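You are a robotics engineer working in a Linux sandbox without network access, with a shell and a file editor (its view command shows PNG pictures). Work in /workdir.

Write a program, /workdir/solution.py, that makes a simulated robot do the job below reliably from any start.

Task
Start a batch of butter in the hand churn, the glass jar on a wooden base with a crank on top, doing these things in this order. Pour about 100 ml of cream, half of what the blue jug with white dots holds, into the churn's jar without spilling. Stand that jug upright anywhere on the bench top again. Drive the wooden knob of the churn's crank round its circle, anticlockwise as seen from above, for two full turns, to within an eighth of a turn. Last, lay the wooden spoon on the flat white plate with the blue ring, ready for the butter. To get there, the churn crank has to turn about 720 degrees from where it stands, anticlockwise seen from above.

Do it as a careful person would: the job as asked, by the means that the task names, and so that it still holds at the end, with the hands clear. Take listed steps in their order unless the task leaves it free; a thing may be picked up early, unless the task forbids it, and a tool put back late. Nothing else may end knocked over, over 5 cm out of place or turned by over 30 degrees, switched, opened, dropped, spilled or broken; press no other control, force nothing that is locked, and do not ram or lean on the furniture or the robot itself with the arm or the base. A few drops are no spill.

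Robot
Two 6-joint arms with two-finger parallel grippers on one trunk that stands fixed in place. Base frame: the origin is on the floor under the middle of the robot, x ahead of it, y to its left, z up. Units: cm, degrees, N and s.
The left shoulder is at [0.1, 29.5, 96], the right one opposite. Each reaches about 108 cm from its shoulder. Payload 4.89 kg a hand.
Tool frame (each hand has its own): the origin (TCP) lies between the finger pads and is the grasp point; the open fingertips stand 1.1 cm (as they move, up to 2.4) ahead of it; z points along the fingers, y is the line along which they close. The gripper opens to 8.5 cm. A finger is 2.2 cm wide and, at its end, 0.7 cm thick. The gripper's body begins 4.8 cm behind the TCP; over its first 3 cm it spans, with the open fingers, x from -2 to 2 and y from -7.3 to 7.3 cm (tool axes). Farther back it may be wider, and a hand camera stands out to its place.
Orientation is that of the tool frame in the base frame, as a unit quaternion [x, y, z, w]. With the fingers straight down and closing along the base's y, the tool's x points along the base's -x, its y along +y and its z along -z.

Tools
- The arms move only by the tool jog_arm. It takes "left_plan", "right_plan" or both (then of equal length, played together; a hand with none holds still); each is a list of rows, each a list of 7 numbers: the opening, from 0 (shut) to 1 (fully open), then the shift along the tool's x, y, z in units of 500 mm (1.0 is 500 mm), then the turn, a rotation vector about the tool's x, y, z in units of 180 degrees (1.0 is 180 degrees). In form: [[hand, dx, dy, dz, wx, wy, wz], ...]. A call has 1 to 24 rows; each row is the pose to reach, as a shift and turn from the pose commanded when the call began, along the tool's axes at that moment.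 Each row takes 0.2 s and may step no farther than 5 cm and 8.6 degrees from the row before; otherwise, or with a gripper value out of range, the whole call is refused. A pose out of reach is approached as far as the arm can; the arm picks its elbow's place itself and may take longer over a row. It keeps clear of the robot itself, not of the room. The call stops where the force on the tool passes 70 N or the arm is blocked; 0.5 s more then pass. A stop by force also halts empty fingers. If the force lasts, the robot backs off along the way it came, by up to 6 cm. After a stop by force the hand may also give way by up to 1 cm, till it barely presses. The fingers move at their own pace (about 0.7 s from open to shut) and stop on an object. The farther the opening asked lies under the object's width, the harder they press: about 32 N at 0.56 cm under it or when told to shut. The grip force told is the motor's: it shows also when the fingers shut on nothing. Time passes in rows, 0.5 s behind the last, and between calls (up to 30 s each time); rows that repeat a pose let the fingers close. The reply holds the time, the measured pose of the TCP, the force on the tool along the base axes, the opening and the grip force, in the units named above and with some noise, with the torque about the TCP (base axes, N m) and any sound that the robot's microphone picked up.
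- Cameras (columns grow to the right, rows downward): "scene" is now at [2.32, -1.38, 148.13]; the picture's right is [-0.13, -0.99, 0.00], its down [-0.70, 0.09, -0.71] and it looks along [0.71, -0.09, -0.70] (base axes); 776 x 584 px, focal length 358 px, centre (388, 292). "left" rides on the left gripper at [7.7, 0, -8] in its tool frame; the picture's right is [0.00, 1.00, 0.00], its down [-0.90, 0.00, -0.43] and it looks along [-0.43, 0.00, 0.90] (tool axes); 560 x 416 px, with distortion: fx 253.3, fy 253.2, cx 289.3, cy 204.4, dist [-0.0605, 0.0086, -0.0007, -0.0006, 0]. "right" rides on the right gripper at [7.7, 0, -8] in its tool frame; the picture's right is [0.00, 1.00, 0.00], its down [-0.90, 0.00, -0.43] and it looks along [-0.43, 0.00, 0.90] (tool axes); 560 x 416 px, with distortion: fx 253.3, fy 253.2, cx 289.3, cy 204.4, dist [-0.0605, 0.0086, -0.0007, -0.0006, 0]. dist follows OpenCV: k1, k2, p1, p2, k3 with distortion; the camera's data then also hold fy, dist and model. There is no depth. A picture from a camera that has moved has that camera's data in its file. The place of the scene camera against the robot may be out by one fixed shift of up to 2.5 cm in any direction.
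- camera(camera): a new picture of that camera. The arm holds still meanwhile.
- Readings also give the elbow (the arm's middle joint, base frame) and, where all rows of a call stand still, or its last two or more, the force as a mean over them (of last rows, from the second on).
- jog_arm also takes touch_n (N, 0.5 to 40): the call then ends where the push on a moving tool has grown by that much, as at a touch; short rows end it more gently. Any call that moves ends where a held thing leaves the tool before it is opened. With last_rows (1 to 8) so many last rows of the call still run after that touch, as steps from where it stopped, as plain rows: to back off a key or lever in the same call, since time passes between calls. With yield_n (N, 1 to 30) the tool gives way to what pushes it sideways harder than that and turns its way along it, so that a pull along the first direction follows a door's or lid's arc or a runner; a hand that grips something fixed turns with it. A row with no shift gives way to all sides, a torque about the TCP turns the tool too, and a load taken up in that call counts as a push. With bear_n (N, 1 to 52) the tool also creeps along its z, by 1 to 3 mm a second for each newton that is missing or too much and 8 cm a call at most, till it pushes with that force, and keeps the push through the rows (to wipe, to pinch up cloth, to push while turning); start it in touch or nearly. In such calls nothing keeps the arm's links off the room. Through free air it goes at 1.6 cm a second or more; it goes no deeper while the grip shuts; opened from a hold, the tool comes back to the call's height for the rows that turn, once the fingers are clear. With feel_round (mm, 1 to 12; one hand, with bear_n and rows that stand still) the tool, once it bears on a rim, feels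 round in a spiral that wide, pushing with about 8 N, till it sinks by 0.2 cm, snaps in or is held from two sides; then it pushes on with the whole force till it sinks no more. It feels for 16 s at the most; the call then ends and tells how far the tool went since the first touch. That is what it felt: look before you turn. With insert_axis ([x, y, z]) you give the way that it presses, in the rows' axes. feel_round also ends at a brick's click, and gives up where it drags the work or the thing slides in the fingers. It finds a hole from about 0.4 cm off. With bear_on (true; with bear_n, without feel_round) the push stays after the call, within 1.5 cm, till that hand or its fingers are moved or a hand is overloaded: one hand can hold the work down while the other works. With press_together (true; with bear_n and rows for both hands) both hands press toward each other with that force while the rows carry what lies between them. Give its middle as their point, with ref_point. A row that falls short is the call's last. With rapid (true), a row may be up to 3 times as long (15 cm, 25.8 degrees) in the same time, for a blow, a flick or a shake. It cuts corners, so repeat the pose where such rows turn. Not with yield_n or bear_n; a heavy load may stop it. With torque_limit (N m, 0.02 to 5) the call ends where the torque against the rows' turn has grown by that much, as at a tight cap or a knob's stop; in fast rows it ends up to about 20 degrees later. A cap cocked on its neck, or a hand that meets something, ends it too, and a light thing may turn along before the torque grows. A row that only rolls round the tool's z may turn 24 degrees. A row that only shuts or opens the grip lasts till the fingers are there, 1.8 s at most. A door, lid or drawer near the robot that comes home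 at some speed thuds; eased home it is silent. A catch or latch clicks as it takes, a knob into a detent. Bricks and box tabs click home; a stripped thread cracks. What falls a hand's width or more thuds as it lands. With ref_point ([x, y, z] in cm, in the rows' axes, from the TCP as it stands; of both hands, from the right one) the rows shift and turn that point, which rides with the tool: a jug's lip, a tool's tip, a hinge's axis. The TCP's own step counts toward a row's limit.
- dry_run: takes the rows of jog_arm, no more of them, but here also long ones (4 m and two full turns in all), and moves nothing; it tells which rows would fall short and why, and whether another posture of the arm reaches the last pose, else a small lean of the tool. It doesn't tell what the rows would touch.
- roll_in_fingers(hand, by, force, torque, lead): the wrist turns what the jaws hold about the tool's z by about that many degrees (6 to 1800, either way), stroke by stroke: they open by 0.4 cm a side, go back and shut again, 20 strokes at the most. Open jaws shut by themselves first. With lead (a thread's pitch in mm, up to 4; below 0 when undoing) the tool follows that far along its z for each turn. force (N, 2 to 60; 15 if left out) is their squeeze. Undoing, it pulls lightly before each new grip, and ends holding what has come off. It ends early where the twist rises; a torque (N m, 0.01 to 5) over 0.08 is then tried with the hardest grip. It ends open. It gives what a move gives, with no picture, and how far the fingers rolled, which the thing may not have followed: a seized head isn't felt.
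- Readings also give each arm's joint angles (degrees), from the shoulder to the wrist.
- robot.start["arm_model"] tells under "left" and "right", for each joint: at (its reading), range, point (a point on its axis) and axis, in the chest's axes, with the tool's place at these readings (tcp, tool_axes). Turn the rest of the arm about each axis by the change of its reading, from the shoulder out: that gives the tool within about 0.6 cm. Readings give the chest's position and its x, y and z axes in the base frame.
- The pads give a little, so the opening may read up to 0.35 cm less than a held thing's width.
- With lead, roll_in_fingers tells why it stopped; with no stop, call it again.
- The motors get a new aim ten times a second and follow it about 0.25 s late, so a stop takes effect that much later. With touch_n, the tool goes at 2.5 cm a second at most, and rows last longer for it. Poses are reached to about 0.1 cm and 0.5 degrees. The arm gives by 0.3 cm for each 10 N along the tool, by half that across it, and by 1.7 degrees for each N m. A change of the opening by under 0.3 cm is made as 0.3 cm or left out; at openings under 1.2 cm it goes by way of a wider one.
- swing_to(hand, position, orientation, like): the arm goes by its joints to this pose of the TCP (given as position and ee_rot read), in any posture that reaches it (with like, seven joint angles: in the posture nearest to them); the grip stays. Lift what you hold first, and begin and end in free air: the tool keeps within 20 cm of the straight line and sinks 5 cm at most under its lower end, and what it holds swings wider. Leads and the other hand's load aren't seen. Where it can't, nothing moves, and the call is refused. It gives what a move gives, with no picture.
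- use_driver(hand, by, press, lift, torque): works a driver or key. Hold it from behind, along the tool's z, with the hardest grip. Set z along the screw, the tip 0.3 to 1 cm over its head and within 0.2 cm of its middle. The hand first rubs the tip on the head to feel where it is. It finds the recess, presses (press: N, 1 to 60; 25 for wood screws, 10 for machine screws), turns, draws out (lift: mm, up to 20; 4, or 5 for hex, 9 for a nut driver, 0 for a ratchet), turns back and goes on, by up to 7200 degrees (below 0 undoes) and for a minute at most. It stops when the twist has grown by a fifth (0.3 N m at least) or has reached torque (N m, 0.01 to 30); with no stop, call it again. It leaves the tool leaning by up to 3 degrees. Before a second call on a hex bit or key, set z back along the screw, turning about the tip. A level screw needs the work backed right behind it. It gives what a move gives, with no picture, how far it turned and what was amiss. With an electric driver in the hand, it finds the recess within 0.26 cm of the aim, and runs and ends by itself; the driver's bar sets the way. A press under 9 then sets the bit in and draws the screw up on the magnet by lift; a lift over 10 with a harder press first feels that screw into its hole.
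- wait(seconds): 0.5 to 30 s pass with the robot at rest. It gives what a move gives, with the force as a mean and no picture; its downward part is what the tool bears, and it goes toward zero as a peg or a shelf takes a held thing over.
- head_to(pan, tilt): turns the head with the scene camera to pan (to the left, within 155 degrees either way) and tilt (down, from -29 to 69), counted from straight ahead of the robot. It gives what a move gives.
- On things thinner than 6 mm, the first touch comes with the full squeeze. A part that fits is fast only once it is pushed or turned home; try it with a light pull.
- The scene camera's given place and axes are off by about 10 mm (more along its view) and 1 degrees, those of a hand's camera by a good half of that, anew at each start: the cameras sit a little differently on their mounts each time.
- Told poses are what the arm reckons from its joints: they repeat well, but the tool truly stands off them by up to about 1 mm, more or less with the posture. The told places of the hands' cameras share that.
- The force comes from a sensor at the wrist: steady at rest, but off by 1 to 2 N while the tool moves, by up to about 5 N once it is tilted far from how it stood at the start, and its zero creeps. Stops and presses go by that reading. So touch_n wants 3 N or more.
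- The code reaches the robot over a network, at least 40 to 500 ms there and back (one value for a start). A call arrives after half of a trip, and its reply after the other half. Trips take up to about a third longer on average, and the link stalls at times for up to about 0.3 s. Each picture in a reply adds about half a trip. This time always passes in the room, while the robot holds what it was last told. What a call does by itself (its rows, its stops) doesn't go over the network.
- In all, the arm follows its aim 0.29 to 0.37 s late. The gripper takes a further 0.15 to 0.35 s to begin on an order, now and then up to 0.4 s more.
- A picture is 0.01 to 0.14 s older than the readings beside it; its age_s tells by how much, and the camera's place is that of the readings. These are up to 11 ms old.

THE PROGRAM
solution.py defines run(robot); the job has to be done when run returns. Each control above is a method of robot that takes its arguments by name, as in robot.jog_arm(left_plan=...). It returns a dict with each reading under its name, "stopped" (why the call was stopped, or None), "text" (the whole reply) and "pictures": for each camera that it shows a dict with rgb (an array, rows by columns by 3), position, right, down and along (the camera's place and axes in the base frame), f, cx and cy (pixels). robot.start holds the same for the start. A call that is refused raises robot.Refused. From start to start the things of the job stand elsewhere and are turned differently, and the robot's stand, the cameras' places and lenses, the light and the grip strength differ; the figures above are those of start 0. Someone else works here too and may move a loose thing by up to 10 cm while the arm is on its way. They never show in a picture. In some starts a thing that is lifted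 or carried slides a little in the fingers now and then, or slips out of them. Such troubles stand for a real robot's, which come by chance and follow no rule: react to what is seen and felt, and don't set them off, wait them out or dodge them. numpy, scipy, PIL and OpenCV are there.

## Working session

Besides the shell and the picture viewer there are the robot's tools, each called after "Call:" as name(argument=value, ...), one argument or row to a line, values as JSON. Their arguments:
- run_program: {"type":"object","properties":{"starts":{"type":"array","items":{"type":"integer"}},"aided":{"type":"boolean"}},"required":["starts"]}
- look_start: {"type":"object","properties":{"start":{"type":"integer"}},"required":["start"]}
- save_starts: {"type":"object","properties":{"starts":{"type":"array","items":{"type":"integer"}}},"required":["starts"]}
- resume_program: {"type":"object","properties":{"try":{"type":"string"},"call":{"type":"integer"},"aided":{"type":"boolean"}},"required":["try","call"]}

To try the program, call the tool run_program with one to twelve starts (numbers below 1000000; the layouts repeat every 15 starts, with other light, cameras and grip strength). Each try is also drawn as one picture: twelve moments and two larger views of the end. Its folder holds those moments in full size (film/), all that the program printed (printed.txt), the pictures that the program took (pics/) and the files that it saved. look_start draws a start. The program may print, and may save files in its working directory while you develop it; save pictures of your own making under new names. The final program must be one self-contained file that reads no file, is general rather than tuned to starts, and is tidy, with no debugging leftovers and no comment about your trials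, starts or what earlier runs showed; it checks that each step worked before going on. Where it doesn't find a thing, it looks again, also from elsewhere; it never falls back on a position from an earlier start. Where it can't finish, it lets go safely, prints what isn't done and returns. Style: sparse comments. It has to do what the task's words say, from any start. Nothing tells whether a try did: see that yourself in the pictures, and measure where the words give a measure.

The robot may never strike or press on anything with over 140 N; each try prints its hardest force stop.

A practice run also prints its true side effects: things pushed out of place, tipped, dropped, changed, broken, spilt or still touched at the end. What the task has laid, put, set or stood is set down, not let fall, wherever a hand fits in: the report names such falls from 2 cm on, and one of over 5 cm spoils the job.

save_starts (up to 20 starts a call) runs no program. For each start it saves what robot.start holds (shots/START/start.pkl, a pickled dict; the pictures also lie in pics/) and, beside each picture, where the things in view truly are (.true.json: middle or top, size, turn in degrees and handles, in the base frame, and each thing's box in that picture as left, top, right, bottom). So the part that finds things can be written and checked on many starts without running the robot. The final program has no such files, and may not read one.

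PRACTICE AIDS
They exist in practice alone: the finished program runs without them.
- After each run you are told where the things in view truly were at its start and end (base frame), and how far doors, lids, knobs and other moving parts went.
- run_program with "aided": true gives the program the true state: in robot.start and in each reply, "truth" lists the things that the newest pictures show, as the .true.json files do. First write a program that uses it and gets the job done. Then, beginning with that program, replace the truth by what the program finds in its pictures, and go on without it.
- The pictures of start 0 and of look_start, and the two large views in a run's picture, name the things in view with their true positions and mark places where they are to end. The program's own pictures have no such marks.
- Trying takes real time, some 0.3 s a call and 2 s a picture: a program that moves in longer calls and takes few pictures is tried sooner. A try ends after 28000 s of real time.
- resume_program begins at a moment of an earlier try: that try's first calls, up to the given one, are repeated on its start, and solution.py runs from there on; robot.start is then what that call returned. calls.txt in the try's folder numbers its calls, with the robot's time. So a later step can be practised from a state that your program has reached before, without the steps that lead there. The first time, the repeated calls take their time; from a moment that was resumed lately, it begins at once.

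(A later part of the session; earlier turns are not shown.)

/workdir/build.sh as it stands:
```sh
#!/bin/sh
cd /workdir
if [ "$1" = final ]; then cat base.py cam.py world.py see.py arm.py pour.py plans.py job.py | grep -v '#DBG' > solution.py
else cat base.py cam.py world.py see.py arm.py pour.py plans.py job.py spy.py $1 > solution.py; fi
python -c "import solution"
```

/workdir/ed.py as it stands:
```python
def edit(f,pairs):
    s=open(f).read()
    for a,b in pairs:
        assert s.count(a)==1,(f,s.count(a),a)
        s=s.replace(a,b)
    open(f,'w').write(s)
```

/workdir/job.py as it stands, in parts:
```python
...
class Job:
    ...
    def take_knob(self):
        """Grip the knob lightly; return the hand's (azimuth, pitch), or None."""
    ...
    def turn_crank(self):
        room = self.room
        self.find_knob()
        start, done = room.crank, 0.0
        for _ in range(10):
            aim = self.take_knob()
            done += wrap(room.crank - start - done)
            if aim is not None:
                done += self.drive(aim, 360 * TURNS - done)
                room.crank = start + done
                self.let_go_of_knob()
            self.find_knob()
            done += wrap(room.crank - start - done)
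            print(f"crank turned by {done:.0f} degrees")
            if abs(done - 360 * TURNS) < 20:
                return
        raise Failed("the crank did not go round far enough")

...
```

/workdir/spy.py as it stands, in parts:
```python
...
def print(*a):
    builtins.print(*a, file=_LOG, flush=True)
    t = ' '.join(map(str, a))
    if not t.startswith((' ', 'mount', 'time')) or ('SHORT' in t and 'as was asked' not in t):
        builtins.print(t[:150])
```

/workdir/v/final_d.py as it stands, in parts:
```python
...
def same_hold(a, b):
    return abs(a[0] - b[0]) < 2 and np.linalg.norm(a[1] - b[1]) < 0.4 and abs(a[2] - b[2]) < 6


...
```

```bash
cd /workdir; nproc; ls -d runs/031_* runs/024_* runs/022_* | xargs -P 6 -I{} sh -c 'python t22.py {} > /tmp/rep_$(basename {}).txt 2>&1'; for f in /tmp/rep_0*.txt; do if grep -q CHANGED $f; then echo == $f; grep -v '^grip' $f | grep -B1 CHANGED | cut -c1-110; fi; done
```

```text
2
== /tmp/rep_022_start79.txt
   020 [-0.02 -0.01  0.01  0.   -0.03 -0.19] 1.0 
   024 [-0.07 -0.14 -0.37 -1.08  2.1   6.33] 0.89 CHANGED
== /tmp/rep_022_start80.txt
   029 [-0.25 -0.07  0.01  0.26 -0.85 -4.41] 0.92 
   032 [-0.46 -0.05  0.02  1.76 -1.85 -6.  ] 0.9 CHANGED
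   034 [-0.43 -0.04  0.01  1.77 -1.57 -5.79] 0.9 
   038 [-0.55 -0.06  0.08  1.44 -3.95 -6.32] 0.9 CHANGED
== /tmp/rep_022_start85.txt
   020 [ 0.    0.01 -0.    0.13  0.02  0.08] 1.0 
   024 [-0.12 -0.02 -0.16 -1.34 -2.87  3.24] 0.84 CHANGED
== /tmp/rep_024_start92.txt
   020 [-0.03 -0.    0.01 -0.05  0.12 -0.07] 0.99 
   024 [ 0.03 -0.08 -0.31 -0.46  2.61  5.66] 0.87 CHANGED
== /tmp/rep_024_start93.txt
   027 [-0.01 -0.05  0.05 -0.61 -0.83 -0.47] 0.87 
   031 [-0.06 -0.01 -0.03 -0.34 -8.21  1.41] 0.7 CHANGED
== /tmp/rep_024_start94.txt
   031 [-0.1  -0.14 -0.07 -0.3   0.22  0.22] 0.89 
   035 [-0.3  -0.   -0.11  0.03  0.16  8.6 ] 0.92 CHANGED
== /tmp/rep_024_start95.txt
   020 [-0.96  0.01 -1.99 -0.3  -3.3   1.12] 0.8 CHANGED
--
   035 [-0.96 -0.   -1.99 -0.34 -4.33  0.96] 0.35 
   038 [ 0.07  0.25 -3.59 -0.16 -4.86  5.47] 0.7 CHANGED
   040 [-0.1   0.05  0.01  0.6  -0.   -1.98] 0.96 CHANGED
   046 [-0.03  0.   -0.01 -0.01  0.34  0.05] 0.99 
   049 [-0.26 -0.07 -0.08  0.86 -0.47 -6.28] 0.9 CHANGED
== /tmp/rep_024_start96.txt
   020 [-0.06 -0.03  0.    0.    0.14 -0.43] 0.99 
   023 [-0.56 -0.18  0.    0.23 -0.19 -6.03] 0.78 CHANGED
   025 [-0.55 -0.2  -0.03  0.33 -0.94 -8.44] 0.8 
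   028 [-0.71 -0.19  0.15 -0.   -3.1  -5.96] 0.8 CHANGED
   032 [-0.52 -0.19 -0.03  0.33 -1.01 -8.72] 0.8 CHANGED
   034 [-0.54 -0.2  -0.03  0.31 -0.85 -8.55] 0.8 
   037 [-0.71 -0.18  0.15  0.   -3.12 -5.64] 0.8 CHANGED
--
   073 [-0.2  -0.11  0.08  0.17 -0.78 -1.2 ] 0.92 
   077 [-0.26 -0.18  0.1  -0.03 -3.21 -7.77] 0.86 CHANGED
== /tmp/rep_031_start101.txt
   072 [-0.02 -0.01 -0.   -0.08  0.09 -0.15] 0.99 
   075 [-0.03 -0.2  -0.05 -0.54  2.06 -4.05] 0.86 CHANGED
   077 [-0.04 -0.2  -0.04 -0.5   1.95 -4.01] 0.87 
   080 [-0.3  -0.15  0.08 -0.3  -1.02 -2.04] 0.88 CHANGED
   083 [-0.05 -0.18 -0.04 -0.58  1.94 -3.71] 0.87 CHANGED
   086 [-0.03 -0.2  -0.05 -0.46  1.96 -4.05] 0.86 
   088 [-0.3  -0.17  0.08 -0.23 -1.05 -2.38] 0.88 CHANGED
   092 [-0.07 -0.19 -0.03 -0.59  1.81 -3.8 ] 0.87 CHANGED
--
   099 [ 0.01 -0.   -0.02  0.02  0.11 -0.08] 0.99 
   102 [ 0.01  0.   -0.01  0.06 -0.24 -0.11] 0.99 CHANGED
   120 [-0.02 -0.01 -0.01 -0.04  0.12 -0.2 ] 0.99 
   124 [-0.01 -0.18 -0.1  -0.66  2.77 -3.22] 0.86 CHANGED
   126 [-0.03 -0.2  -0.08 -0.58  2.33 -3.79] 0.85 
   129 [-0.23 -0.16  0.   -0.85  0.49 -2.3 ] 0.84 CHANGED
   132 [-0.01 -0.19 -0.1  -0.63  2.84 -3.41] 0.86 CHANGED
   134 [-0.01 -0.2  -0.09 -0.61  2.39 -3.83] 0.85 
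   137 [-0.23 -0.17  0.01 -0.75  0.37 -2.47] 0.84 CHANGED
   140 [-0.02 -0.2  -0.1  -0.61  2.82 -3.52] 0.86 CHANGED
   141 [-0.02 -0.2  -0.09 -0.63  2.62 -3.46] 0.86 
   145 [-0.02 -0.01 -0.01  0.04  0.09 -0.25] 0.99 CHANGED
--
   167 [-0.03 -0.01 -0.01 -0.09  0.05 -0.11] 0.99 
   171 [-0.05 -0.19 -0.08 -0.74  2.53 -3.47] 0.85 CHANGED
   173 [-0.05 -0.19 -0.08 -0.76  2.4  -3.65] 0.85 
   175 [-0.3  -0.13  0.04 -0.9  -0.16 -1.37] 0.84 CHANGED
   178 [-0.06 -0.19 -0.08 -0.69  2.37 -3.5 ] 0.85 CHANGED
   181 [-0.05 -0.2  -0.08 -0.76  2.45 -3.76] 0.85 
   183 [-0.29 -0.13  0.04 -0.95 -0.19 -1.33] 0.84 CHANGED
   186 [-0.06 -0.19 -0.08 -0.73  2.45 -3.56] 0.85 CHANGED
   187 [-0.05 -0.19 -0.08 -0.72  2.44 -3.54] 0.85 
   191 [-0.03 -0.01 -0.01 -0.    0.08 -0.19] 0.99 CHANGED
== /tmp/rep_031_start102.txt
   023 [-0.09 -0.09 -0.04 -0.76 -1.61  1.84] 0.88 
   025 [-0.07 -0.02 -0.01 -0.54 -2.17  2.86] 0.88 CHANGED
--
   032 [-0.2  -0.03 -0.07 -0.12 -3.96  7.89] 0.85 
   036 [-0.39 -0.04 -0.16 -0.53 -5.31 14.15] 0.79 CHANGED
   039 [ -0.59   0.02  -0.18  -0.34 -10.69  15.1 ] 0.72 CHANGED
== /tmp/rep_031_start104.txt
   025 [-0.04 -0.02  0.03 -0.25 -0.29 -0.25] 0.95 
   029 [-0.2  -0.05 -0.08 -0.2  -3.84  9.07] 0.79 CHANGED
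== /tmp/rep_031_start99.txt
   029 [-0.1  -0.04  0.02 -0.22 -1.04  1.67] 0.82 
   032 [-0.26  0.02 -0.1   0.9  -1.44 10.12] 0.79 CHANGED
```

```bash
cd /workdir; cat plans.py | sed -n 1,70p; grep -n "jog_arm" runs/031_start101/calls.txt | tail -60 | cut -c1-220
```

```text
def straight_back(station):
    return np.r_[-poses(station)[1][:, 2], 0, 0]


def crank_path(room, azimuth, pitch, angles):
    """Stations of the hand on the knob, which rolls on the outer pad where it moves along the fingers."""
    angles = np.atleast_1d(angles)
    off = np.radians(wrap(angles - azimuth))
    ahead = np.clip(KNOB_R * (np.pi / 2 - np.abs(off)), -0.75, 0.75) - 0.7
    P = room.knob(angles) + 1.1 * UP + np.outer(ahead, heading(azimuth)) - 0.1 * np.outer(np.sin(off), heading(azimuth + 90))
    return np.c_[P, np.tile([azimuth, pitch], (len(P), 1))]


def plan_crank(arm, room):
    """The (azimuth, pitch) of a grip on the knob that can be kept all the way round, or None."""
    best = (-np.inf, None)
    for pitch in (30, 36, 42, 50):
        for azimuth in range(-50, 31, 10):
            circle = crank_path(room, azimuth, pitch, room.crank + np.arange(0, 360, 15.0))
            way = circle[0] + np.outer([0, 4, 8, 12], straight_back(circle[0]))
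            gap, ease = np.min([arm.margins(room, *poses(rows), hand_balls(width), ("knob",))
                                for rows, width in ((circle, 2 * KNOB_R), (way, 8.5))], 0)
            score = min(gap, 2.5) + min(ease, 3) - 0.01 * abs(azimuth + 15) - 0.01 * pitch
            if gap > 0.5 and ease > 0 and score > best[0]:
                best = (score, (azimuth, pitch))
    return best[1]


SPOON_GAP = 3.4
CARRY = 4.6


def pinch_at(arm, spot, azimuth, pitch):
    """The station at which the half-open fingertips just reach down to spot."""
    z = under(azimuth, pitch)[:, 2]
    p = spot - (tip(SPOON_GAP) - 0.4) * z
    p[2] = spot[2] - tip(SPOON_GAP) * z[2] + 1.0 * np.hypot(z[0], z[1])
    return np.r_[p, arm.unwound(azimuth, p), pitch]


def plate_under(at, angle, plate):
    """How high the spoon's middle lies, as a share of the plate's height: on it, leaning on its rim, or beside it."""
    line = at + np.outer(np.linspace(-12, 12, 25), heading(angle))
    over = np.linalg.norm((line - plate)[:, :2], axis=1) < PLATE_R - 1
    return 0.95 if over[12] else 0.55 if over.sum() > 2 else 0.0


def under_spoon(at):
    """What a hand at the spoon need not keep clear of."""
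    return ("spoon", "bench", "plate") if at[2] > BENCH_Z else ("spoon", "bench")


def has_spoon(arm):
    return arm.opening == 0 and 0.5 < arm.width < 1.7


def spoon_load(station, at, angle):
    p, R = poses(station)
    along = np.r_[np.arange(-12.5, 8, 1.5), 9, 9, 11, 11, 12.3]
    across = np.r_[np.zeros(14), -1.4, 1.4, -1.4, 1.4, 0]
    balls = at + np.outer(along, heading(angle)) + np.outer(across, heading(angle + 90)) + 0.7 * UP
    return np.c_[(balls - p) @ R, np.full(len(balls), 0.7)]


def way_out(arm, room, pinch):
    """Stations that lift the pinched spoon, drawing it aside first where something hangs over it."""
    at = room.loose["spoon"][0]
    balls, skip = np.vstack([hand_balls(SPOON_GAP), arm.load]), under_spoon(at)
188:188 325.3 s jog_arm
189:189 329.1 s jog_arm
191:191 331.0 s jog_arm
192:192 333.2 s jog_arm
194:194 335.0 s jog_arm
195:195 337.2 s jog_arm
197:197 352.3 s jog_arm
199:199 355.1 s jog_arm
201:201 357.0 s jog_arm
203:203 359.0 s jog_arm
204:204 361.6 s jog_arm
205:205 363.5 s jog_arm
206:206 372.9 s jog_arm
207:207 375.4 s jog_arm
208:208 377.5 s jog_arm
209:209 379.6 s jog_arm
210:210 381.3 s jog_arm
212:212 383.2 s jog_arm
214:214 385.2 s jog_arm
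215:215 387.9 s jog_arm
216:216 390.4 s jog_arm
217:217 399.3 s jog_arm
218:218 404.3 s jog_arm
219:219 406.2 s jog_arm
220:220 408.3 s jog_arm
221:221 410.2 s jog_arm
223:223 412.4 s jog_arm
225:225 414.4 s jog_arm
226:226 416.9 s jog_arm
227:227 419.0 s jog_arm
228:228 420.6 s jog_arm
229:229 422.5 s jog_arm
230:230 424.6 s jog_arm
231:231 426.5 s jog_arm
233:233 428.6 s jog_arm
235:235 430.6 s jog_arm
236:236 433.1 s jog_arm
237:237 439.0 s jog_arm
238:238 446.6 s jog_arm
239:239 454.7 s jog_arm
240:240 462.5 s jog_arm
241:241 464.9 s jog_arm
242:242 467.0 s jog_arm
243:243 468.9 s jog_arm
245:245 471.3 s jog_arm
247:247 476.2 s jog_arm
249:249 478.3 s jog_arm
251:251 480.6 s jog_arm
252:252 482.9 s jog_arm
253:253 484.2 s jog_arm
254:254 485.7 s jog_arm
255:255 487.8 s jog_arm
256:256 492.1 s jog_arm
258:258 495.3 s jog_arm
259:259 497.0 s jog_arm
260:260 498.7 s jog_arm
261:261 500.6 s jog_arm
262:262 503.3 s jog_arm
264:264 509.3 s jog_arm
265:265 510.6 s jog_arm
```

```bash
cd /workdir; cat spy.py; tail -n 20 ex9.py ex8.py; cat pr.sh; sed -n 225,300p runs/031_start101/calls.txt
```

```text
np.set_printoptions(precision=2, suppress=True, linewidth=170, legacy='1.25')
_T = {}


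class SPY:
    def __init__(s, r):
        s.r, s.Refused, s.start, s.now = r, r.Refused, r.start, 0
        if 'pictures' not in s.start or len(s.start['pictures']) < 3:
            s.start = dict(s.start); s.start['pictures'] = {c: r.camera(camera=c)['pictures'][c] for c in ('left', 'right', 'scene')}
        s.keep(r.start)

    def keep(s, reply):
        s.now = reply.get('time', s.now)
        for t in reply.get('truth') or []:
            _T[t['name']] = t
        return reply

    def __getattr__(s, name):
        return lambda **k: s.keep(getattr(s.r, name)(**k))


def TRUTH(name, at, angle):
    key = {'churn': 'churn jar', 'jug': 'coffee bean jug', 'hold': 'coffee bean jug', 'plate': 'plate', 'spoon': 'butter spoon', 'crank': 'churn crank'}[name]
    if key not in _T or angle is None:
        return ''
    t = _T[key]
    c = np.array(t['centre'], float)
    if name == 'crank':
        return f"TRUE now {t['now']}"
    if name == 'hold':
        c = c - 2.38 * heading(t['yaw']) + 4.5 * UP
        return f"TRUE rim {(c - at.p) @ at.R} tilt {t['tilt']} handle {t['yaw'] - at.station()[3]:.0f}"
    if name == 'jug':
        c = c - 2.38 * heading(t['yaw'])
    return f"ERR {(at - c)[:2]} {wrap(angle - t['yaw']):.1f} z {t['foot_top_z'][0]} tilt {t['tilt']}"


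def PICK(job, steps):
    return steps


import builtins, atexit
_LOG = open('log.txt', 'w')
def print(*a):
    builtins.print(*a, file=_LOG, flush=True)
    t = ' '.join(map(str, a))
    if not t.startswith((' ', 'mount', 'time')) or ('SHORT' in t and 'as was asked' not in t):
        builtins.print(t[:150])
==> ex9.py <==
            if plan[0] is not arm: job.park(arm)
            arm = plan[0]
            pinch = job.take_spoon(*plan)
            if pinch is not None:
                st = plan_lay(arm, room, pinch, spot)[1]
                if st is not None and arm.go(room, st + [0, 0, CARRY - PLATE_H, 0, 0], ("spoon", "plate"), step=3, swing=6):
                    roll = rng.choice([0, 0, 25, -25])
                    if roll:
                        arm.play(np.array([arm.p] * 5), turn(heading(st[3]), np.linspace(0.2, 1, 5) * roll) @ arm.R, touch_n=8)
                    arm.grip(SPOON_GAP / 8.5)
                    print('RELEASED', (spot - plate)[:2], roll)
            job.free_spoon(arm)
            job.park(job.right)
            job.robot.camera(camera='scene')
            t = _T['butter spoon']; print('LIES', np.array(t['centre']) - plate, t['yaw'], t['tilt'], t['foot_top_z'])
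            try:
                job.lay_spoon()
            except Failed as e:
                print('FAILED', e); return
    return steps[:1] + [("rounds", rounds)]

==> ex8.py <==

def PICK(job, steps):
    return steps[:1] + steps[3:]
#!/bin/sh
sed 's/stopped in row \([0-9]*\) ([a-z]* hand): the force on the tool changed by as much as was asked; the commanded pose now lies on the row.s line, as far along as the tool got/TOUCH/' /workdir/runs/$1*$2/log.txt | grep -v 'SHORT.*TOUCH' | cut -c1-220
225 414.4 s jog_arm
226 416.9 s jog_arm
227 419.0 s jog_arm
228 420.6 s jog_arm
229 422.5 s jog_arm
230 424.6 s jog_arm
231 426.5 s jog_arm
232 426.6 s camera
233 428.6 s jog_arm
234 428.7 s camera
235 430.6 s jog_arm
236 433.1 s jog_arm
237 439.0 s jog_arm
238 446.6 s jog_arm
239 454.7 s jog_arm
240 462.5 s jog_arm
241 464.9 s jog_arm
242 467.0 s jog_arm
243 468.9 s jog_arm
244 468.9 s camera
245 471.3 s jog_arm
246 471.4 s camera
247 476.2 s jog_arm
248 476.3 s camera
249 478.3 s jog_arm
250 478.4 s camera
251 480.6 s jog_arm
252 482.9 s jog_arm
253 484.2 s jog_arm
254 485.7 s jog_arm
255 487.8 s jog_arm
256 492.1 s jog_arm
257 492.2 s camera
258 495.3 s jog_arm
259 497.0 s jog_arm
260 498.7 s jog_arm
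261 500.6 s jog_arm
262 503.3 s jog_arm
263 503.4 s camera
264 509.3 s jog_arm
265 510.6 s jog_arm
```

```bash
cd /workdir; cat arm.py
```

```text
class Failed(Exception):
    pass


class Slipped(Failed):
    pass


class Room:
    """What stands on the bench, for keeping clear of it."""

    def __init__(self, foot, angle):
        self.foot, self.axes = foot, turn(UP, angle)
        self.crank = None
        self.loose = {}

    def local(self, points):
        return (points - self.foot) @ self.axes

    def knob(self, angle):
        return self.foot + CRANK_R * heading(angle) + KNOB_Z * UP

    def vacant(self, points, radius):
        """Where on the bench a loose thing of this radius can have its middle."""
        x = self.local(points)
        apart = np.linalg.norm(x[..., None, :2] - DRUMS[:, :2], axis=-1) - DRUMS[:, 2]
        return (x[..., 0] > EDGE_X - 4) & (x[..., 0] < WALL_X - 3) & (apart.min(-1) > radius - 2)

    def gaps(self, points, radii, skip=()):
        rods, drums = [RODS], [DRUMS]
        if self.crank is None:
            drums.append([[0, 0, CRANK_R + 1.5, KNOB_Z + 3.3]])
        else:
            kx, ky, _ = self.local(self.knob(self.crank))
            rods.append([[0, 0, 24.3, kx, ky, 24.3, 1.2]] + ("knob" not in skip) * [[kx, ky, 26, kx, ky, 31.3, 1.4]])
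        for name, (at, angle) in self.loose.items():
            at, d = self.local(at), heading(angle) @ self.axes
            if name in skip:
                continue
            if name == "jug":
                drums.append([[at[0], at[1], JUG_R, JUG_H]])
                rods += [[[*(at + UP * z), *(at + UP * z + 7.5 * d), 1.1]] for z in (4, 7.3)]
            elif name == "plate":
                drums.append([[at[0], at[1], PLATE_R, PLATE_H]])
            else:
                rods.append([[*(at - 12.5 * d), *(at + 12.5 * d), 0.8], [*(at + 9 * d - UP), *(at + 11 * d - UP), 2.2]])
        x = self.local(points)
        gap = np.minimum(gaps(x, radii, np.vstack(rods), np.vstack(drums)), WALL_X - x[..., 0] - radii)
        return gap if "bench" in skip else np.minimum(gap, x[..., 2] - radii)


def paced(length):
    """Places along a path of this length, at most 1 apart and with soft ends, for each call."""
    calls = int(length // 22) + 1
    rows = int(np.ceil(length / calls + 1e-9)) + 2
    speed = np.minimum(np.minimum(np.arange(1, rows + 1), np.arange(rows, 0, -1)), 3)
    return [(k + np.cumsum(speed) / speed.sum()) * length / calls for k in range(calls)]


def through(stations, step, swing):
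    """Rows (x, y, z, azimuth, pitch) along the lines between stations, for each call."""
    d = np.diff(stations, axis=0)
    run = np.r_[0, np.cumsum(np.maximum(np.linalg.norm(d[:, :3], axis=1) / step, np.hypot(d[:, 3], d[:, 4]) / swing) + 1e-6)]
    return [np.stack([np.interp(s, run, k) for k in np.transpose(stations)], 1) for s in paced(run[-1])]


def poses(rows):
    rows = np.asarray(rows, float)
    return rows[..., :3], under(rows[..., 3], rows[..., 4])


class Arm:
    """One arm. A station is (x, y, z, azimuth, pitch) of its tool."""

    def __init__(self, robot, side):
        self.robot, self.side = robot, side
        self.chain = Chain(robot.start["arm_model"][side], np.array(robot.start["chest position"]))
        self.shoulder = self.chain.base * self.chain.mirror
        self.take(robot.start)
        self.opening = min(1.0, self.width / 8.5)
        self.load = np.zeros((0, 4))
        self.mount = np.zeros(6)

    def take(self, reply):
        s = self.side
        self.stopped = reply.get("stopped")
        self.p = np.array(reply[s + "_position"], float)
        self.R = Rot.from_quat(reply[s + "_ee_rot"]).as_matrix()
        self.width = reply[s + "_grip_width"]
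        self.force = np.array(reply.get(s + "_mean force", reply[s + "_force"]), float)  #DBG

    def unwound(self, azimuth, p):
        """The azimuth as the wrist's last joint counts it."""
        ahead = bearing(p - self.shoulder)
        return ahead + wrap(azimuth - ahead)

    def station(self):
        azimuth = self.unwound(bearing(self.R[:, 1]) - 90, self.p)
        return np.r_[self.p, azimuth, np.degrees(np.arctan2(-self.R[2, 2], self.R[:, 2] @ heading(azimuth)))]

    def play(self, P, R, base=None, **options):
        """Go through these poses; tell whether the last one was reached. base is the pose last commanded."""
        p0, R0 = base or (self.p, self.R)
        rows = np.c_[np.full(len(P), self.opening), (P - p0) @ R0 / 50, Rot.from_matrix(R0.T @ R).as_rotvec() / np.pi]
        reply = self.robot.jog_arm(**{self.side + "_plan": rows.tolist()}, **options)
        self.take(reply)
        off = np.degrees(Rot.from_matrix(self.R.T @ R[-1]).magnitude())
        if self.stopped or np.linalg.norm(self.p - P[-1]) > 0.5 or off > 1.5: print('  SHORT', self.side, reply['time'], self.stopped, self.p, P[-1], off, self.force)  #DBG
        return not self.stopped and np.linalg.norm(self.p - P[-1]) < 1.0 and off < 3

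    def move(self, *stations, step=4.5, swing=7.0, **options):
        """Go along straight lines through the stations; tell whether the last one was reached."""
        for rows in through([self.station(), *stations], step, swing):
            P, R = poses(rows)
            lean = Rot.from_matrix(poses(self.station())[1].T @ self.R).as_rotvec()
            fade = np.clip(1 - np.arange(1, len(P) + 1) / max(np.linalg.norm(lean) / 0.02, 1), 0, 1)
            if not self.play(P, R @ Rot.from_rotvec(fade[:, None] * lean).as_matrix(), **options):
                return False
        return True

    def shift(self, by, **options):
        return self.move(self.station() + np.r_[by, 0, 0], **options)

    def grip(self, opening):
        self.opening = opening
        self.play(np.array([self.p] * 2), np.array([self.R] * 2))

    def look(self):
        return View(self.robot.camera(camera=self.side)["pictures"][self.side], self.mount)

    def margins(self, room, P, R, balls, skip=()):
        """Least gap to the room and least ease of the arm along these poses."""
        ease, q, links = self.chain.ease(P, R)
        if len(q) > 1 and np.abs(np.diff(q, axis=0)).max() > 120:
            return -9.0, -9.0
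        gap = min(room.gaps(carried(balls, P, R), balls[:, 3], skip).min(), room.gaps(links, 6.0).min())
        return gap, ease.min()

    def route(self, room, start, goal, balls, skip=()):
        """Stations that lead from start to goal clear of the room, with a load over the bench; or None."""
        ends = [self.margins(room, *poses([s]), balls, skip) for s in (start, goal)]
        want, need = np.minimum(np.min(ends, 0) - 0.25, (2.5, 0))
        ways = [[goal]]
        for back in (0, 12, 25):
            for z in max(start[2], goal[2]) + np.array([0, 4, 9, 15, 22, 30]):
                a, b = (np.r_[s[:2] - back * unit(s[:2] - self.shoulder[:2]), z, s[3:]] for s in (start, goal))
                flat = np.r_[0, 0, 0, 0, -back]
                ways += [[a, goal], [b, goal], [a, b, goal], [a + flat, b + flat, goal]]
                if back:
                    ways.append([np.r_[start[:2], z, start[3:]], (a + b) / 2, goal])
        ways.sort(key=lambda way: np.linalg.norm(np.diff([start, *way], axis=0) * [1, 1, 1, 0.3, 0.3], axis=1).sum())
        if len(self.load):
            front = min(EDGE_X + 8, *room.local(np.array([start, goal])[:, :3])[:, 0]) - 0.1
            ways = [way for way in ways if room.local(np.array(way)[:, :3])[:, 0].min() > front]
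        best = (min(want, 0.8), None)
        for way in ways:
            gap, ease = self.margins(room, *poses(np.vstack(through([start, *way], 2.0, 6.0))), balls, skip)
            if ease >= need and gap >= want:
                return way
            if ease >= need and gap > best[0]:
                best = (gap, way)
        return best[1]

    def go(self, room, goal, skip=(), **pace):
        """Go to a station by a free way, also after a stop."""
        for _ in range(3):
            way = self.route(room, self.station(), goal, np.vstack([hand_balls(self.width), self.load]), skip)
            if way is None:
                return False
            if self.move(*way, **pace):
                return True
            if len(self.load) and self.stopped:
                return False
            self.shift(2 * UP)
        return False

    def viewpoints(self, room, target, elevation, distance):
        """Stations from which the camera sees the target ahead of the fingers, the most natural first."""
        ahead = bearing(target - self.shoulder)
        for lower, farther in ((0, 0), (0, 5), (6, 0), (6, 8), (14, 8)):
            for azimuth in ahead + np.array([0, -15, 15, -30, 30, -50, 50]):
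                slope = elevation - lower
                eye = target - under(azimuth, slope)[:, 2] * (distance + farther)
                station = np.r_[eye - under(azimuth, slope + 20) @ EYE, azimuth, slope + 20]
                gap, ease = self.margins(room, *poses([station]), np.vstack([hand_balls(self.width), self.load]))
                if gap > 2.5 and ease > 1:
                    yield station
```

```bash
cd /workdir; cat > ex10.py <<'E'

def PICK(job, steps):
    return steps[:1] + steps[2:3]
E
./build.sh ex10.py; sed -n 262,345p runs/031_start101/calls.txt | tr '\n' ';'
```

```text
262 503.3 s jog_arm;263 503.4 s camera;264 509.3 s jog_arm;265 510.6 s jog_arm;
```

Call:
run_program(
  starts=[101,103],
  aided=true,
)

```text
start 101: the program ran to its end; ended at 79 s after 21 calls; force stops 0; side effects: none; picture: runs/032_start101/film.png
truly, at the start (base frame, cm): coffee bean jug middle [54.6, 37.2, 84.5], turned 69.0 degrees; churn jar middle [88.0, 15.0, 89.3], turned -90.0 degrees; dairy bench top [79.0, -27.0, 80.0], turned -90.0 degrees; churn crank middle [88.0, 11.9, 98.8], turned to 0.0 degrees (shut 0.0, open 360.0); butter spoon middle [71.5, 21.9, 80.4], turned 79.0 degrees; plate middle [62.9, -15.8, 81.2], turned 126.0 degrees
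truly, at the end (base frame, cm): coffee bean jug middle [54.6, 37.2, 84.5], turned 69.0 degrees; churn jar middle [88.0, 15.0, 89.3], turned -90.0 degrees; dairy bench top [79.0, -27.0, 80.0], turned -90.0 degrees; churn crank middle [87.7, 11.9, 98.8], turned to 713.9 degrees (shut 0.0, open 360.0); butter spoon middle [71.5, 21.9, 80.4], turned 79.0 degrees; plate middle [62.9, -15.8, 81.2], turned 126.0 degrees; separator cock middle [75.3, 64.6, 112.2], turned to 0.0 degrees (shut 0.0, open 90.0); incubator knob middle [76.7, -57.0, 107.5], turned to 0.0 degrees (shut 0.0, open 200.0)
truly, parts that move: churn crank turns from 0 (shut) to 360 (open) degrees: 0 at the start, 0 to 713.9 on the way, 713.9 at the end; incubator knob turns from 0 (shut) to 200 (open) degrees: 0 at the start, 0 to 0 on the way, 0 at the end; separator crank turns from 0 (shut) to 360 (open) degrees: 0 at the start, 0 to 0 on the way, 0 at the end; separator cock turns from 0 (shut) to 90 (open) degrees: 0 at the start, 0 to 0 on the way, 0 at the end; cheese press lever turns from 0 (shut) to 108 (open) degrees: -0 at the start, -0 to -0 on the way, -0 at the end
  SHORT left 67.3 None [ 87.89   6.25 110.01] [ 88.08   6.74 110.1 ] 0.6791933558866772 [ -6.3 -15.3  -4.6]
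  SHORT left 71.9 None [ 82.53   8.92 115.4 ] [ 82.33   8.28 115.36] 0.6166937078816864 [-1.  -1.5 -5.2]
crank turned by 714 degrees

start 103: the program ran to its end; ended at 85 s after 21 calls; force stops 0; side effects: none; picture: runs/032_start103/film.png
truly, at the start (base frame, cm): coffee bean jug middle [78.0, 25.9, 84.5], turned 10.0 degrees; churn jar middle [93.0, 10.0, 89.3], turned -90.0 degrees; dairy bench top [84.0, -32.0, 80.0], turned -90.0 degrees; churn crank middle [93.0, 6.9, 98.8], turned to 0.0 degrees (shut 0.0, open 360.0); butter spoon middle [63.0, 12.3, 80.4], turned 0.0 degrees; plate middle [70.0, -14.0, 81.2], turned -102.0 degrees
truly, at the end (base frame, cm): coffee bean jug middle [78.0, 25.9, 84.5], turned 10.0 degrees; churn jar middle [93.0, 10.0, 89.3], turned -90.0 degrees; dairy bench top [84.0, -32.0, 80.0], turned -90.0 degrees; churn crank middle [92.8, 6.9, 98.8], turned to 716.5 degrees (shut 0.0, open 360.0); butter spoon middle [63.0, 12.3, 80.4], turned 0.0 degrees; plate middle [70.0, -14.0, 81.2], turned -102.0 degrees
truly, parts that move: churn crank turns from 0 (shut) to 360 (open) degrees: 0 at the start, 0 to 716.5 on the way, 716.5 at the end; separator crank turns from 0 (shut) to 360 (open) degrees: 0 at the start, 0 to 0 on the way, 0 at the end; separator cock turns from 0 (shut) to 90 (open) degrees: 0 at the start, 0 to 0 on the way, 0 at the end; cheese press lever turns from 0 (shut) to 108 (open) degrees: -0 at the start, -0 to -0 on the way, -0 at the end
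crank turned by 717 degrees
```

```bash
cd /workdir; cp v/final_d.py solution.py; ./pr.sh 032 _start101; echo; ./pr.sh 032 _start103; echo; sed -n 225,265p runs/031_start101/calls.txt | tr '\n' ';'; sed -n 195,226p runs/031_start101/calls.txt | tr '\n' ';'; cat runs/031_start103/printed.txt; grep -n "KNOB_R\|CRANK_R\|KNOB_Z" base.py world.py cam.py | head
```

```text
mount [-0.19  0.63 -0.55 -0.25  0.12 -0.08] 0.8913043478260869
mount [ 0.06  0.37  1.03 -0.15 -0.09  0.15] 0.9021739130434783
  see churn [0.59 0.24 0.37] [88.59 15.27 80.02] -0.3947141632394674 ERR [0.59 0.27] 89.6 z 81.8 tilt 0
  see jug [0.25 0.47 0.46] [53.64 35.34 79.99] -0.5681369549348696 ERR [-0.1   0.37] -69.6 z 80.0 tilt 0
  see plate [0.75 0.94 0.15] [ 62.71 -15.45  80.05] -3.498122840747195e-11 ERR [-0.19  0.35] -126.0 z 80.0 tilt 0
  see spoon [0.86 0.28 0.7 ] [72.07 22.15 80.  ] 78.9428527744381 ERR [0.57 0.25] -0.1 z 80.0 tilt 0
  see churn [0.55] [88.35 15.06 80.  ] 0.031785285638728206 ERR [0.35 0.06] 90.0 z 81.8 tilt 0
  crank -90.28237967057792 0.95 TRUE now 0.0
time 7.4
  crank -90.46885718715427 0.975 TRUE now 0.0
  crank -92.2913772590991 0.825 TRUE now 0.0
  knob (-20, 42) 2.64 [-1.22 -4.29 -4.65] [-0.05 -0.15  0.05]
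  leg 146 2.64 [-0.1 -6.3 -5. ] [ 0.03 -0.   -0.12] TRUE now 144.6
  leg 281 2.64 [-2.   2.7 -5. ] [ 0.1   0.35 -0.09] TRUE now 281.4
  leg 433 2.64 [ 0.5 -6.3 -4.9] [ 0.03 -0.05 -0.11] TRUE now 431.8
  leg 582 2.68 [ 7.6 -9.3 -4.9] [ 0.28 -0.17 -0.1 ] TRUE now 574.5
  SHORT left 67.3 None [ 87.89   6.25 110.01] [ 88.08   6.74 110.1 ] 0.6791933558866772 [ -6.3 -15.3  -4.6]
  leg 719 2.64 [ -6.3 -15.3  -4.6] [-0.19 -0.49 -0.09] TRUE now 713.8
  SHORT left 71.9 None [ 82.53   8.92 115.4 ] [ 82.33   8.28 115.36] 0.6166937078816864 [-1.  -1.5 -5.2]
  crank -96.30973607375317 1.0 TRUE now 713.9
crank turned by 714 degrees
time 74.1

mount [ 0.58  0.18 -0.72  0.07  0.22 -0.27] 0.9130434782608695
mount [-0.32 -0.53  0.85 -0.11 -0.19 -0.35] 0.9130434782608695
  see churn [0.56 0.21 0.52] [92.61 10.4  79.99] 0.046778575128067934 ERR [-0.39  0.4 ] 90.0 z 81.8 tilt 0
  see jug [0.51 0.49 0.46] [75.34 25.69 80.  ] 0.5427552063926679 ERR [-0.31  0.21] -9.5 z 80.0 tilt 0
  see plate [0.62 0.85 0.26] [ 69.74 -14.08  80.06] -4.680648934522233e-11 ERR [-0.26 -0.08] 102.0 z 80.0 tilt 0
  see spoon [0.93 0.85 0.81] [62.66 12.53 80.  ] 0.4345306063867974 ERR [-0.34  0.23] 0.4 z 80.0 tilt 0
  see churn [0.4] [92.82 10.08 79.98] -0.9001088163150255 ERR [-0.18  0.08] 89.1 z 81.8 tilt 0
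  crank -89.09525361309585 0.95 TRUE now 0.0
time 7.8
  crank -89.44491614564902 0.925 TRUE now 0.0
  crank -90.81045179462484 0.875 TRUE now 0.0
  knob (-20, 42) 2.67 [ 0.82 -3.09 -0.38] [ 0.05 -0.14  0.  ]
  leg 146 2.64 [ 2.6 -5.8 -0.6] [ 0.06 -0.01 -0.03] TRUE now 143.7
  leg 281 2.67 [0.7 2.  0.5] [0.03 0.31 0.01] TRUE now 283.7
  leg 432 2.64 [ 1.5 -6.2  0.1] [ 0.   -0.14 -0.06] TRUE now 431.9
  leg 581 2.67 [ 3.1  0.6 -0.6] [ 0.07  0.29 -0.03] TRUE now 573.2
  leg 719 2.64 [ -1.8 -10.7   0.6] [-0.16 -0.35  0.01] TRUE now 716.4
  crank -92.83405650898796 0.925 TRUE now 716.5
crank turned by 717 degrees
time 79.1

225 414.4 s jog_arm;226 416.9 s jog_arm;227 419.0 s jog_arm;228 420.6 s jog_arm;229 422.5 s jog_arm;230 424.6 s jog_arm;231 426.5 s jog_arm;232 426.6 s camera;233 428.6 s jog_arm;234 428.7 s camera;235 430.6 s jog_arm;236 433.1 s jog_arm;237 439.0 s jog_arm;238 446.6 s jog_arm;239 454.7 s jog_arm;240 462.5 s jog_arm;241 464.9 s jog_arm;242 467.0 s jog_arm;243 468.9 s jog_arm;244 468.9 s camera;245 471.3 s jog_arm;246 471.4 s camera;247 476.2 s jog_arm;248 476.3 s camera;249 478.3 s jog_arm;250 478.4 s camera;251 480.6 s jog_arm;252 482.9 s jog_arm;253 484.2 s jog_arm;254 485.7 s jog_arm;255 487.8 s jog_arm;256 492.1 s jog_arm;257 492.2 s camera;258 495.3 s jog_arm;259 497.0 s jog_arm;260 498.7 s jog_arm;261 500.6 s jog_arm;262 503.3 s jog_arm;263 503.4 s camera;264 509.3 s jog_arm;265 510.6 s jog_arm;195 337.2 s jog_arm;196 349.8 s wait;197 352.3 s jog_arm;198 352.4 s camera;199 355.1 s jog_arm;200 355.2 s camera;201 357.0 s jog_arm;202 357.1 s camera;203 359.0 s jog_arm;204 361.6 s jog_arm;205 363.5 s jog_arm;206 372.9 s jog_arm;207 375.4 s jog_arm;208 377.5 s jog_arm;209 379.6 s jog_arm;210 381.3 s jog_arm;211 381.4 s camera;212 383.2 s jog_arm;213 383.3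 s camera;214 385.2 s jog_arm;215 387.9 s jog_arm;216 390.4 s jog_arm;217 399.3 s jog_arm;218 404.3 s jog_arm;219 406.2 s jog_arm;220 408.3 s jog_arm;221 410.2 s jog_arm;222 410.3 s camera;223 412.4 s jog_arm;224 412.5 s camera;225 414.4 s jog_arm;226 416.9 s jog_arm;89 ml of 198 ml poured
crank turned by 187 degrees
crank turned by 717 degrees
spoon 26.8 cm from the middle of the plate
the spoon was not reached where it had been seen
spoon 23.0 cm from the middle of the plate
spoon 0.4 cm from the middle of the plate
world.py:8:CRANK_R, KNOB_R, KNOB_Z = 8.5, 1.3, 29.0
```

```bash
cd /workdir; cat > solution.py <<'E'
def run(robot):
    print(robot.start.get("stopped"))
    print(robot.start["text"][:900])
E
```

```text
(no output)
```

Call:
resume_program(
  try="031_start101",
  call=207,
  aided=true,
)

```text
start 101: the program ran to its end; ended at 375 s after 0 calls; force stops 0; side effects: churn crank is still touched; picture: runs/033_start101/film.png
truly, at the start (base frame, cm): coffee bean jug middle [54.6, 37.2, 84.5], turned 69.0 degrees; churn jar middle [88.0, 15.0, 89.3], turned -90.0 degrees; dairy bench top [79.0, -27.0, 80.0], turned -90.0 degrees; churn crank middle [88.0, 11.9, 98.8], turned to 0.0 degrees (shut 0.0, open 360.0); butter spoon middle [71.5, 21.9, 80.4], turned 79.0 degrees; plate middle [62.9, -15.8, 81.2], turned 126.0 degrees
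truly, at the end (base frame, cm): coffee bean jug middle [54.1, 37.7, 84.5], turned 85.0 degrees; churn jar middle [88.0, 15.0, 89.3], turned -90.0 degrees; dairy bench top [79.0, -27.0, 80.0], turned -90.0 degrees; churn crank middle [88.3, 18.1, 98.8], turned to 174.0 degrees (shut 0.0, open 360.0); butter spoon middle [71.5, 21.9, 80.4], turned 79.0 degrees; plate middle [62.9, -15.8, 81.2], turned 126.0 degrees; separator crank middle [86.0, 45.8, 89.7], turned to 0.0 degrees (shut 0.0, open 360.0); incubator knob middle [76.7, -57.0, 107.5], turned to 0.0 degrees (shut 0.0, open 200.0)
truly, parts that move: churn crank turns from 0 (shut) to 360 (open) degrees: 0 at the start, 0 to 174 on the way, 174 at the end; incubator knob turns from 0 (shut) to 200 (open) degrees: 0 at the start, 0 to 0 on the way, 0 at the end; separator crank turns from 0 (shut) to 360 (open) degrees: 0 at the start, 0 to 0 on the way, 0 at the end; separator cock turns from 0 (shut) to 90 (open) degrees: 0 at the start, 0 to 0 on the way, 0 at the end; first dairy drawer slides from 0 (shut) to 374 (open) mm: -0 at the start, -0 to -0 on the way, -0 at the end; second dairy drawer slides from 0 (shut) to 374 (open) mm: -0 at the start, -0 to -0 on the way, -0 at the end; cheese press lever turns from 0 (shut) to 108 (open) degrees: -0 at the start, -0 to -0 on the way, -0 at the end
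stopped in row 4 (left hand): the held thing left the tool; the commanded pose is now the measured one
time: 375.4
left_position: [89.94, 23.09, 110.06]
left_ee_rot: [0.155, 0.9, -0.072, 0.401]
left_force: [-1.0, -4.6, -5.0]
left_wrist_torque: [-0.09, -0.59, 0.22]
left_grip_width: 2.6
left_gripper_force: 5.0
left_joint angles: [-0.5, 32.6, 0.0, 76.4, 155.3, 74.9, -13.6]
left_elbow: [28.91, 41.49, 131.82]
right_position: [37.95, -45.94, 125.0]
right_ee_rot: [-0.129, 0.988, 0.009, 0.085]
right_force: [-0.1, 0.0, 0.0]
right_wrist_torque: [-0.02, 0.0, -0.03]
right_grip_width: 8.52
right_gripper_force: 0.0
right_joint angles: [-38.2, -29.9, 0.0, 97.4, 73.6, 82.3, -52.7]
right_elbow: [-10.2, -28.41, 132.9]
left joints allow a turn about the tool's z of: [160.0, -180.0]
chest position: [-0.01, -0.03, 95.99]
chest axes: [[1.0, 0.0001, 0.0], [-0.0001, 1.0, 0.0001], [0.0, -0.0001, 1.0]]
head pan, tilt: [-2.0, 38.3]
stopped in row 4 (left hand): the held thing left the tool; the commanded pose is no
```

```bash
cd /workdir; cp v/final_d.py solution.py
```

```text
(no output)
```

```bash
cd /workdir; python - <<'E'
from ed import edit
edit('pour.py', [("return abs(a[0] - b[0]) < 2 and np.linalg.norm(a[1] - b[1]) < 0.4 and abs(a[2] - b[2]) < 6",
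                  "return abs(a[0] - b[0]) < 4 and np.linalg.norm(a[1] - b[1]) < 0.55 and abs(a[2] - b[2]) < 10")])
edit('job.py', [("        for _ in range(10):\n            aim = self.take_knob()", "        for _ in range(16):\n            aim = self.take_knob()")])
E
cat dev.py | head -20; ./build.sh; for r in 031_start101 024_start96 024_start95 022_start80 031_start102; do python t22.py runs/$r > /tmp/new_$r.txt 2>&1; echo == $r $(grep -c CHANGED /tmp/rep_$r.txt) '->' $(grep -c CHANGED /tmp/new_$r.txt); grep CHANGED /tmp/new_$r.txt | cut -c1-100; done; ./build.sh final; diff solution.py v/final_d.py
```

```text
import json,pickle,glob,os
exec(open('base.py').read()+open('cam.py').read()+open('world.py').read()+open('see.py').read()+open('arm.py').read()+open('pour.py').read()+open('plans.py').read())
from mont import mont
np.set_printoptions(precision=2,suppress=True,linewidth=170)
def loadpic(f):
    f=f.replace('.png','').replace('.json','')
    p=json.load(open(f+'.json')); p['rgb']=cv2.imread(f+'.png')[:,:,::-1].copy(); return p
def load(f):
    p=loadpic(f); v=View(p); v.raw=p["rgb"]; return v
def crop(v,P,half,scale,curves=(),grid=False):
    u,w=v.project(P); x0,y0=int(u-half),int(w-half)
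    M=np.array([[scale,0,-x0*scale],[0,scale,-y0*scale]],float)
    im=cv2.warpAffine(v.raw[:,:,::-1],M,(2*half*scale,2*half*scale),flags=cv2.INTER_CUBIC)
    for c in curves:
        for q in v.project(c).reshape(-1,2):
            cv2.circle(im,(int(round((q[0]-x0)*scale)),int(round((q[1]-y0)*scale))),1,(0,255,255),-1)
    if grid:
        for k in range(0,2*half):
            if (x0+k)%20==0: cv2.line(im,(k*scale,0),(k*scale,8),(0,255,0),1); cv2.putText(im,str(x0+k),(k*scale-12,22),0,0.4,(0,255,0))
            if (y0+k)%20==0: cv2.line(im,(0,k*scale),(8,k*scale),(0,255,0),1); cv2.putText(im,str(y0+k),(10,k*scale+4),0,0.4,(0,255,0))
== 031_start101 18 -> 0
== 024_start96 5 -> 1
   023 [-0.56 -0.18  0.    0.23 -0.19 -6.03] 0.78 CHANGED
== 024_start95 4 -> 3
   020 [-0.96  0.01 -1.99 -0.3  -3.3   1.12] 0.8 CHANGED
   038 [ 0.07  0.25 -3.59 -0.16 -4.86  5.47] 0.7 CHANGED
   040 [-0.1   0.05  0.01  0.6  -0.   -1.98] 0.96 CHANGED
== 022_start80 2 -> 1
   032 [-0.46 -0.05  0.02  1.76 -1.85 -6.  ] 0.9 CHANGED
== 031_start102 3 -> 2
   036 [-0.39 -0.04 -0.16 -0.53 -5.31 14.15] 0.79 CHANGED
   039 [ -0.59   0.02  -0.18  -0.34 -10.69  15.1 ] 0.72 CHANGED
878c878
<     return abs(a[0] - b[0]) < 4 and np.linalg.norm(a[1] - b[1]) < 0.55 and abs(a[2] - b[2]) < 10
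---
>     return abs(a[0] - b[0]) < 2 and np.linalg.norm(a[1] - b[1]) < 0.4 and abs(a[2] - b[2]) < 6
1392c1392
<         for _ in range(16):
---
>         for _ in range(10):
```

```bash
cd /workdir; cp solution.py v/final_e.py; grep -n "DBG\|TRUTH\|open(\|SPY\|PICK" solution.py | head
```

```text
(no output)
```

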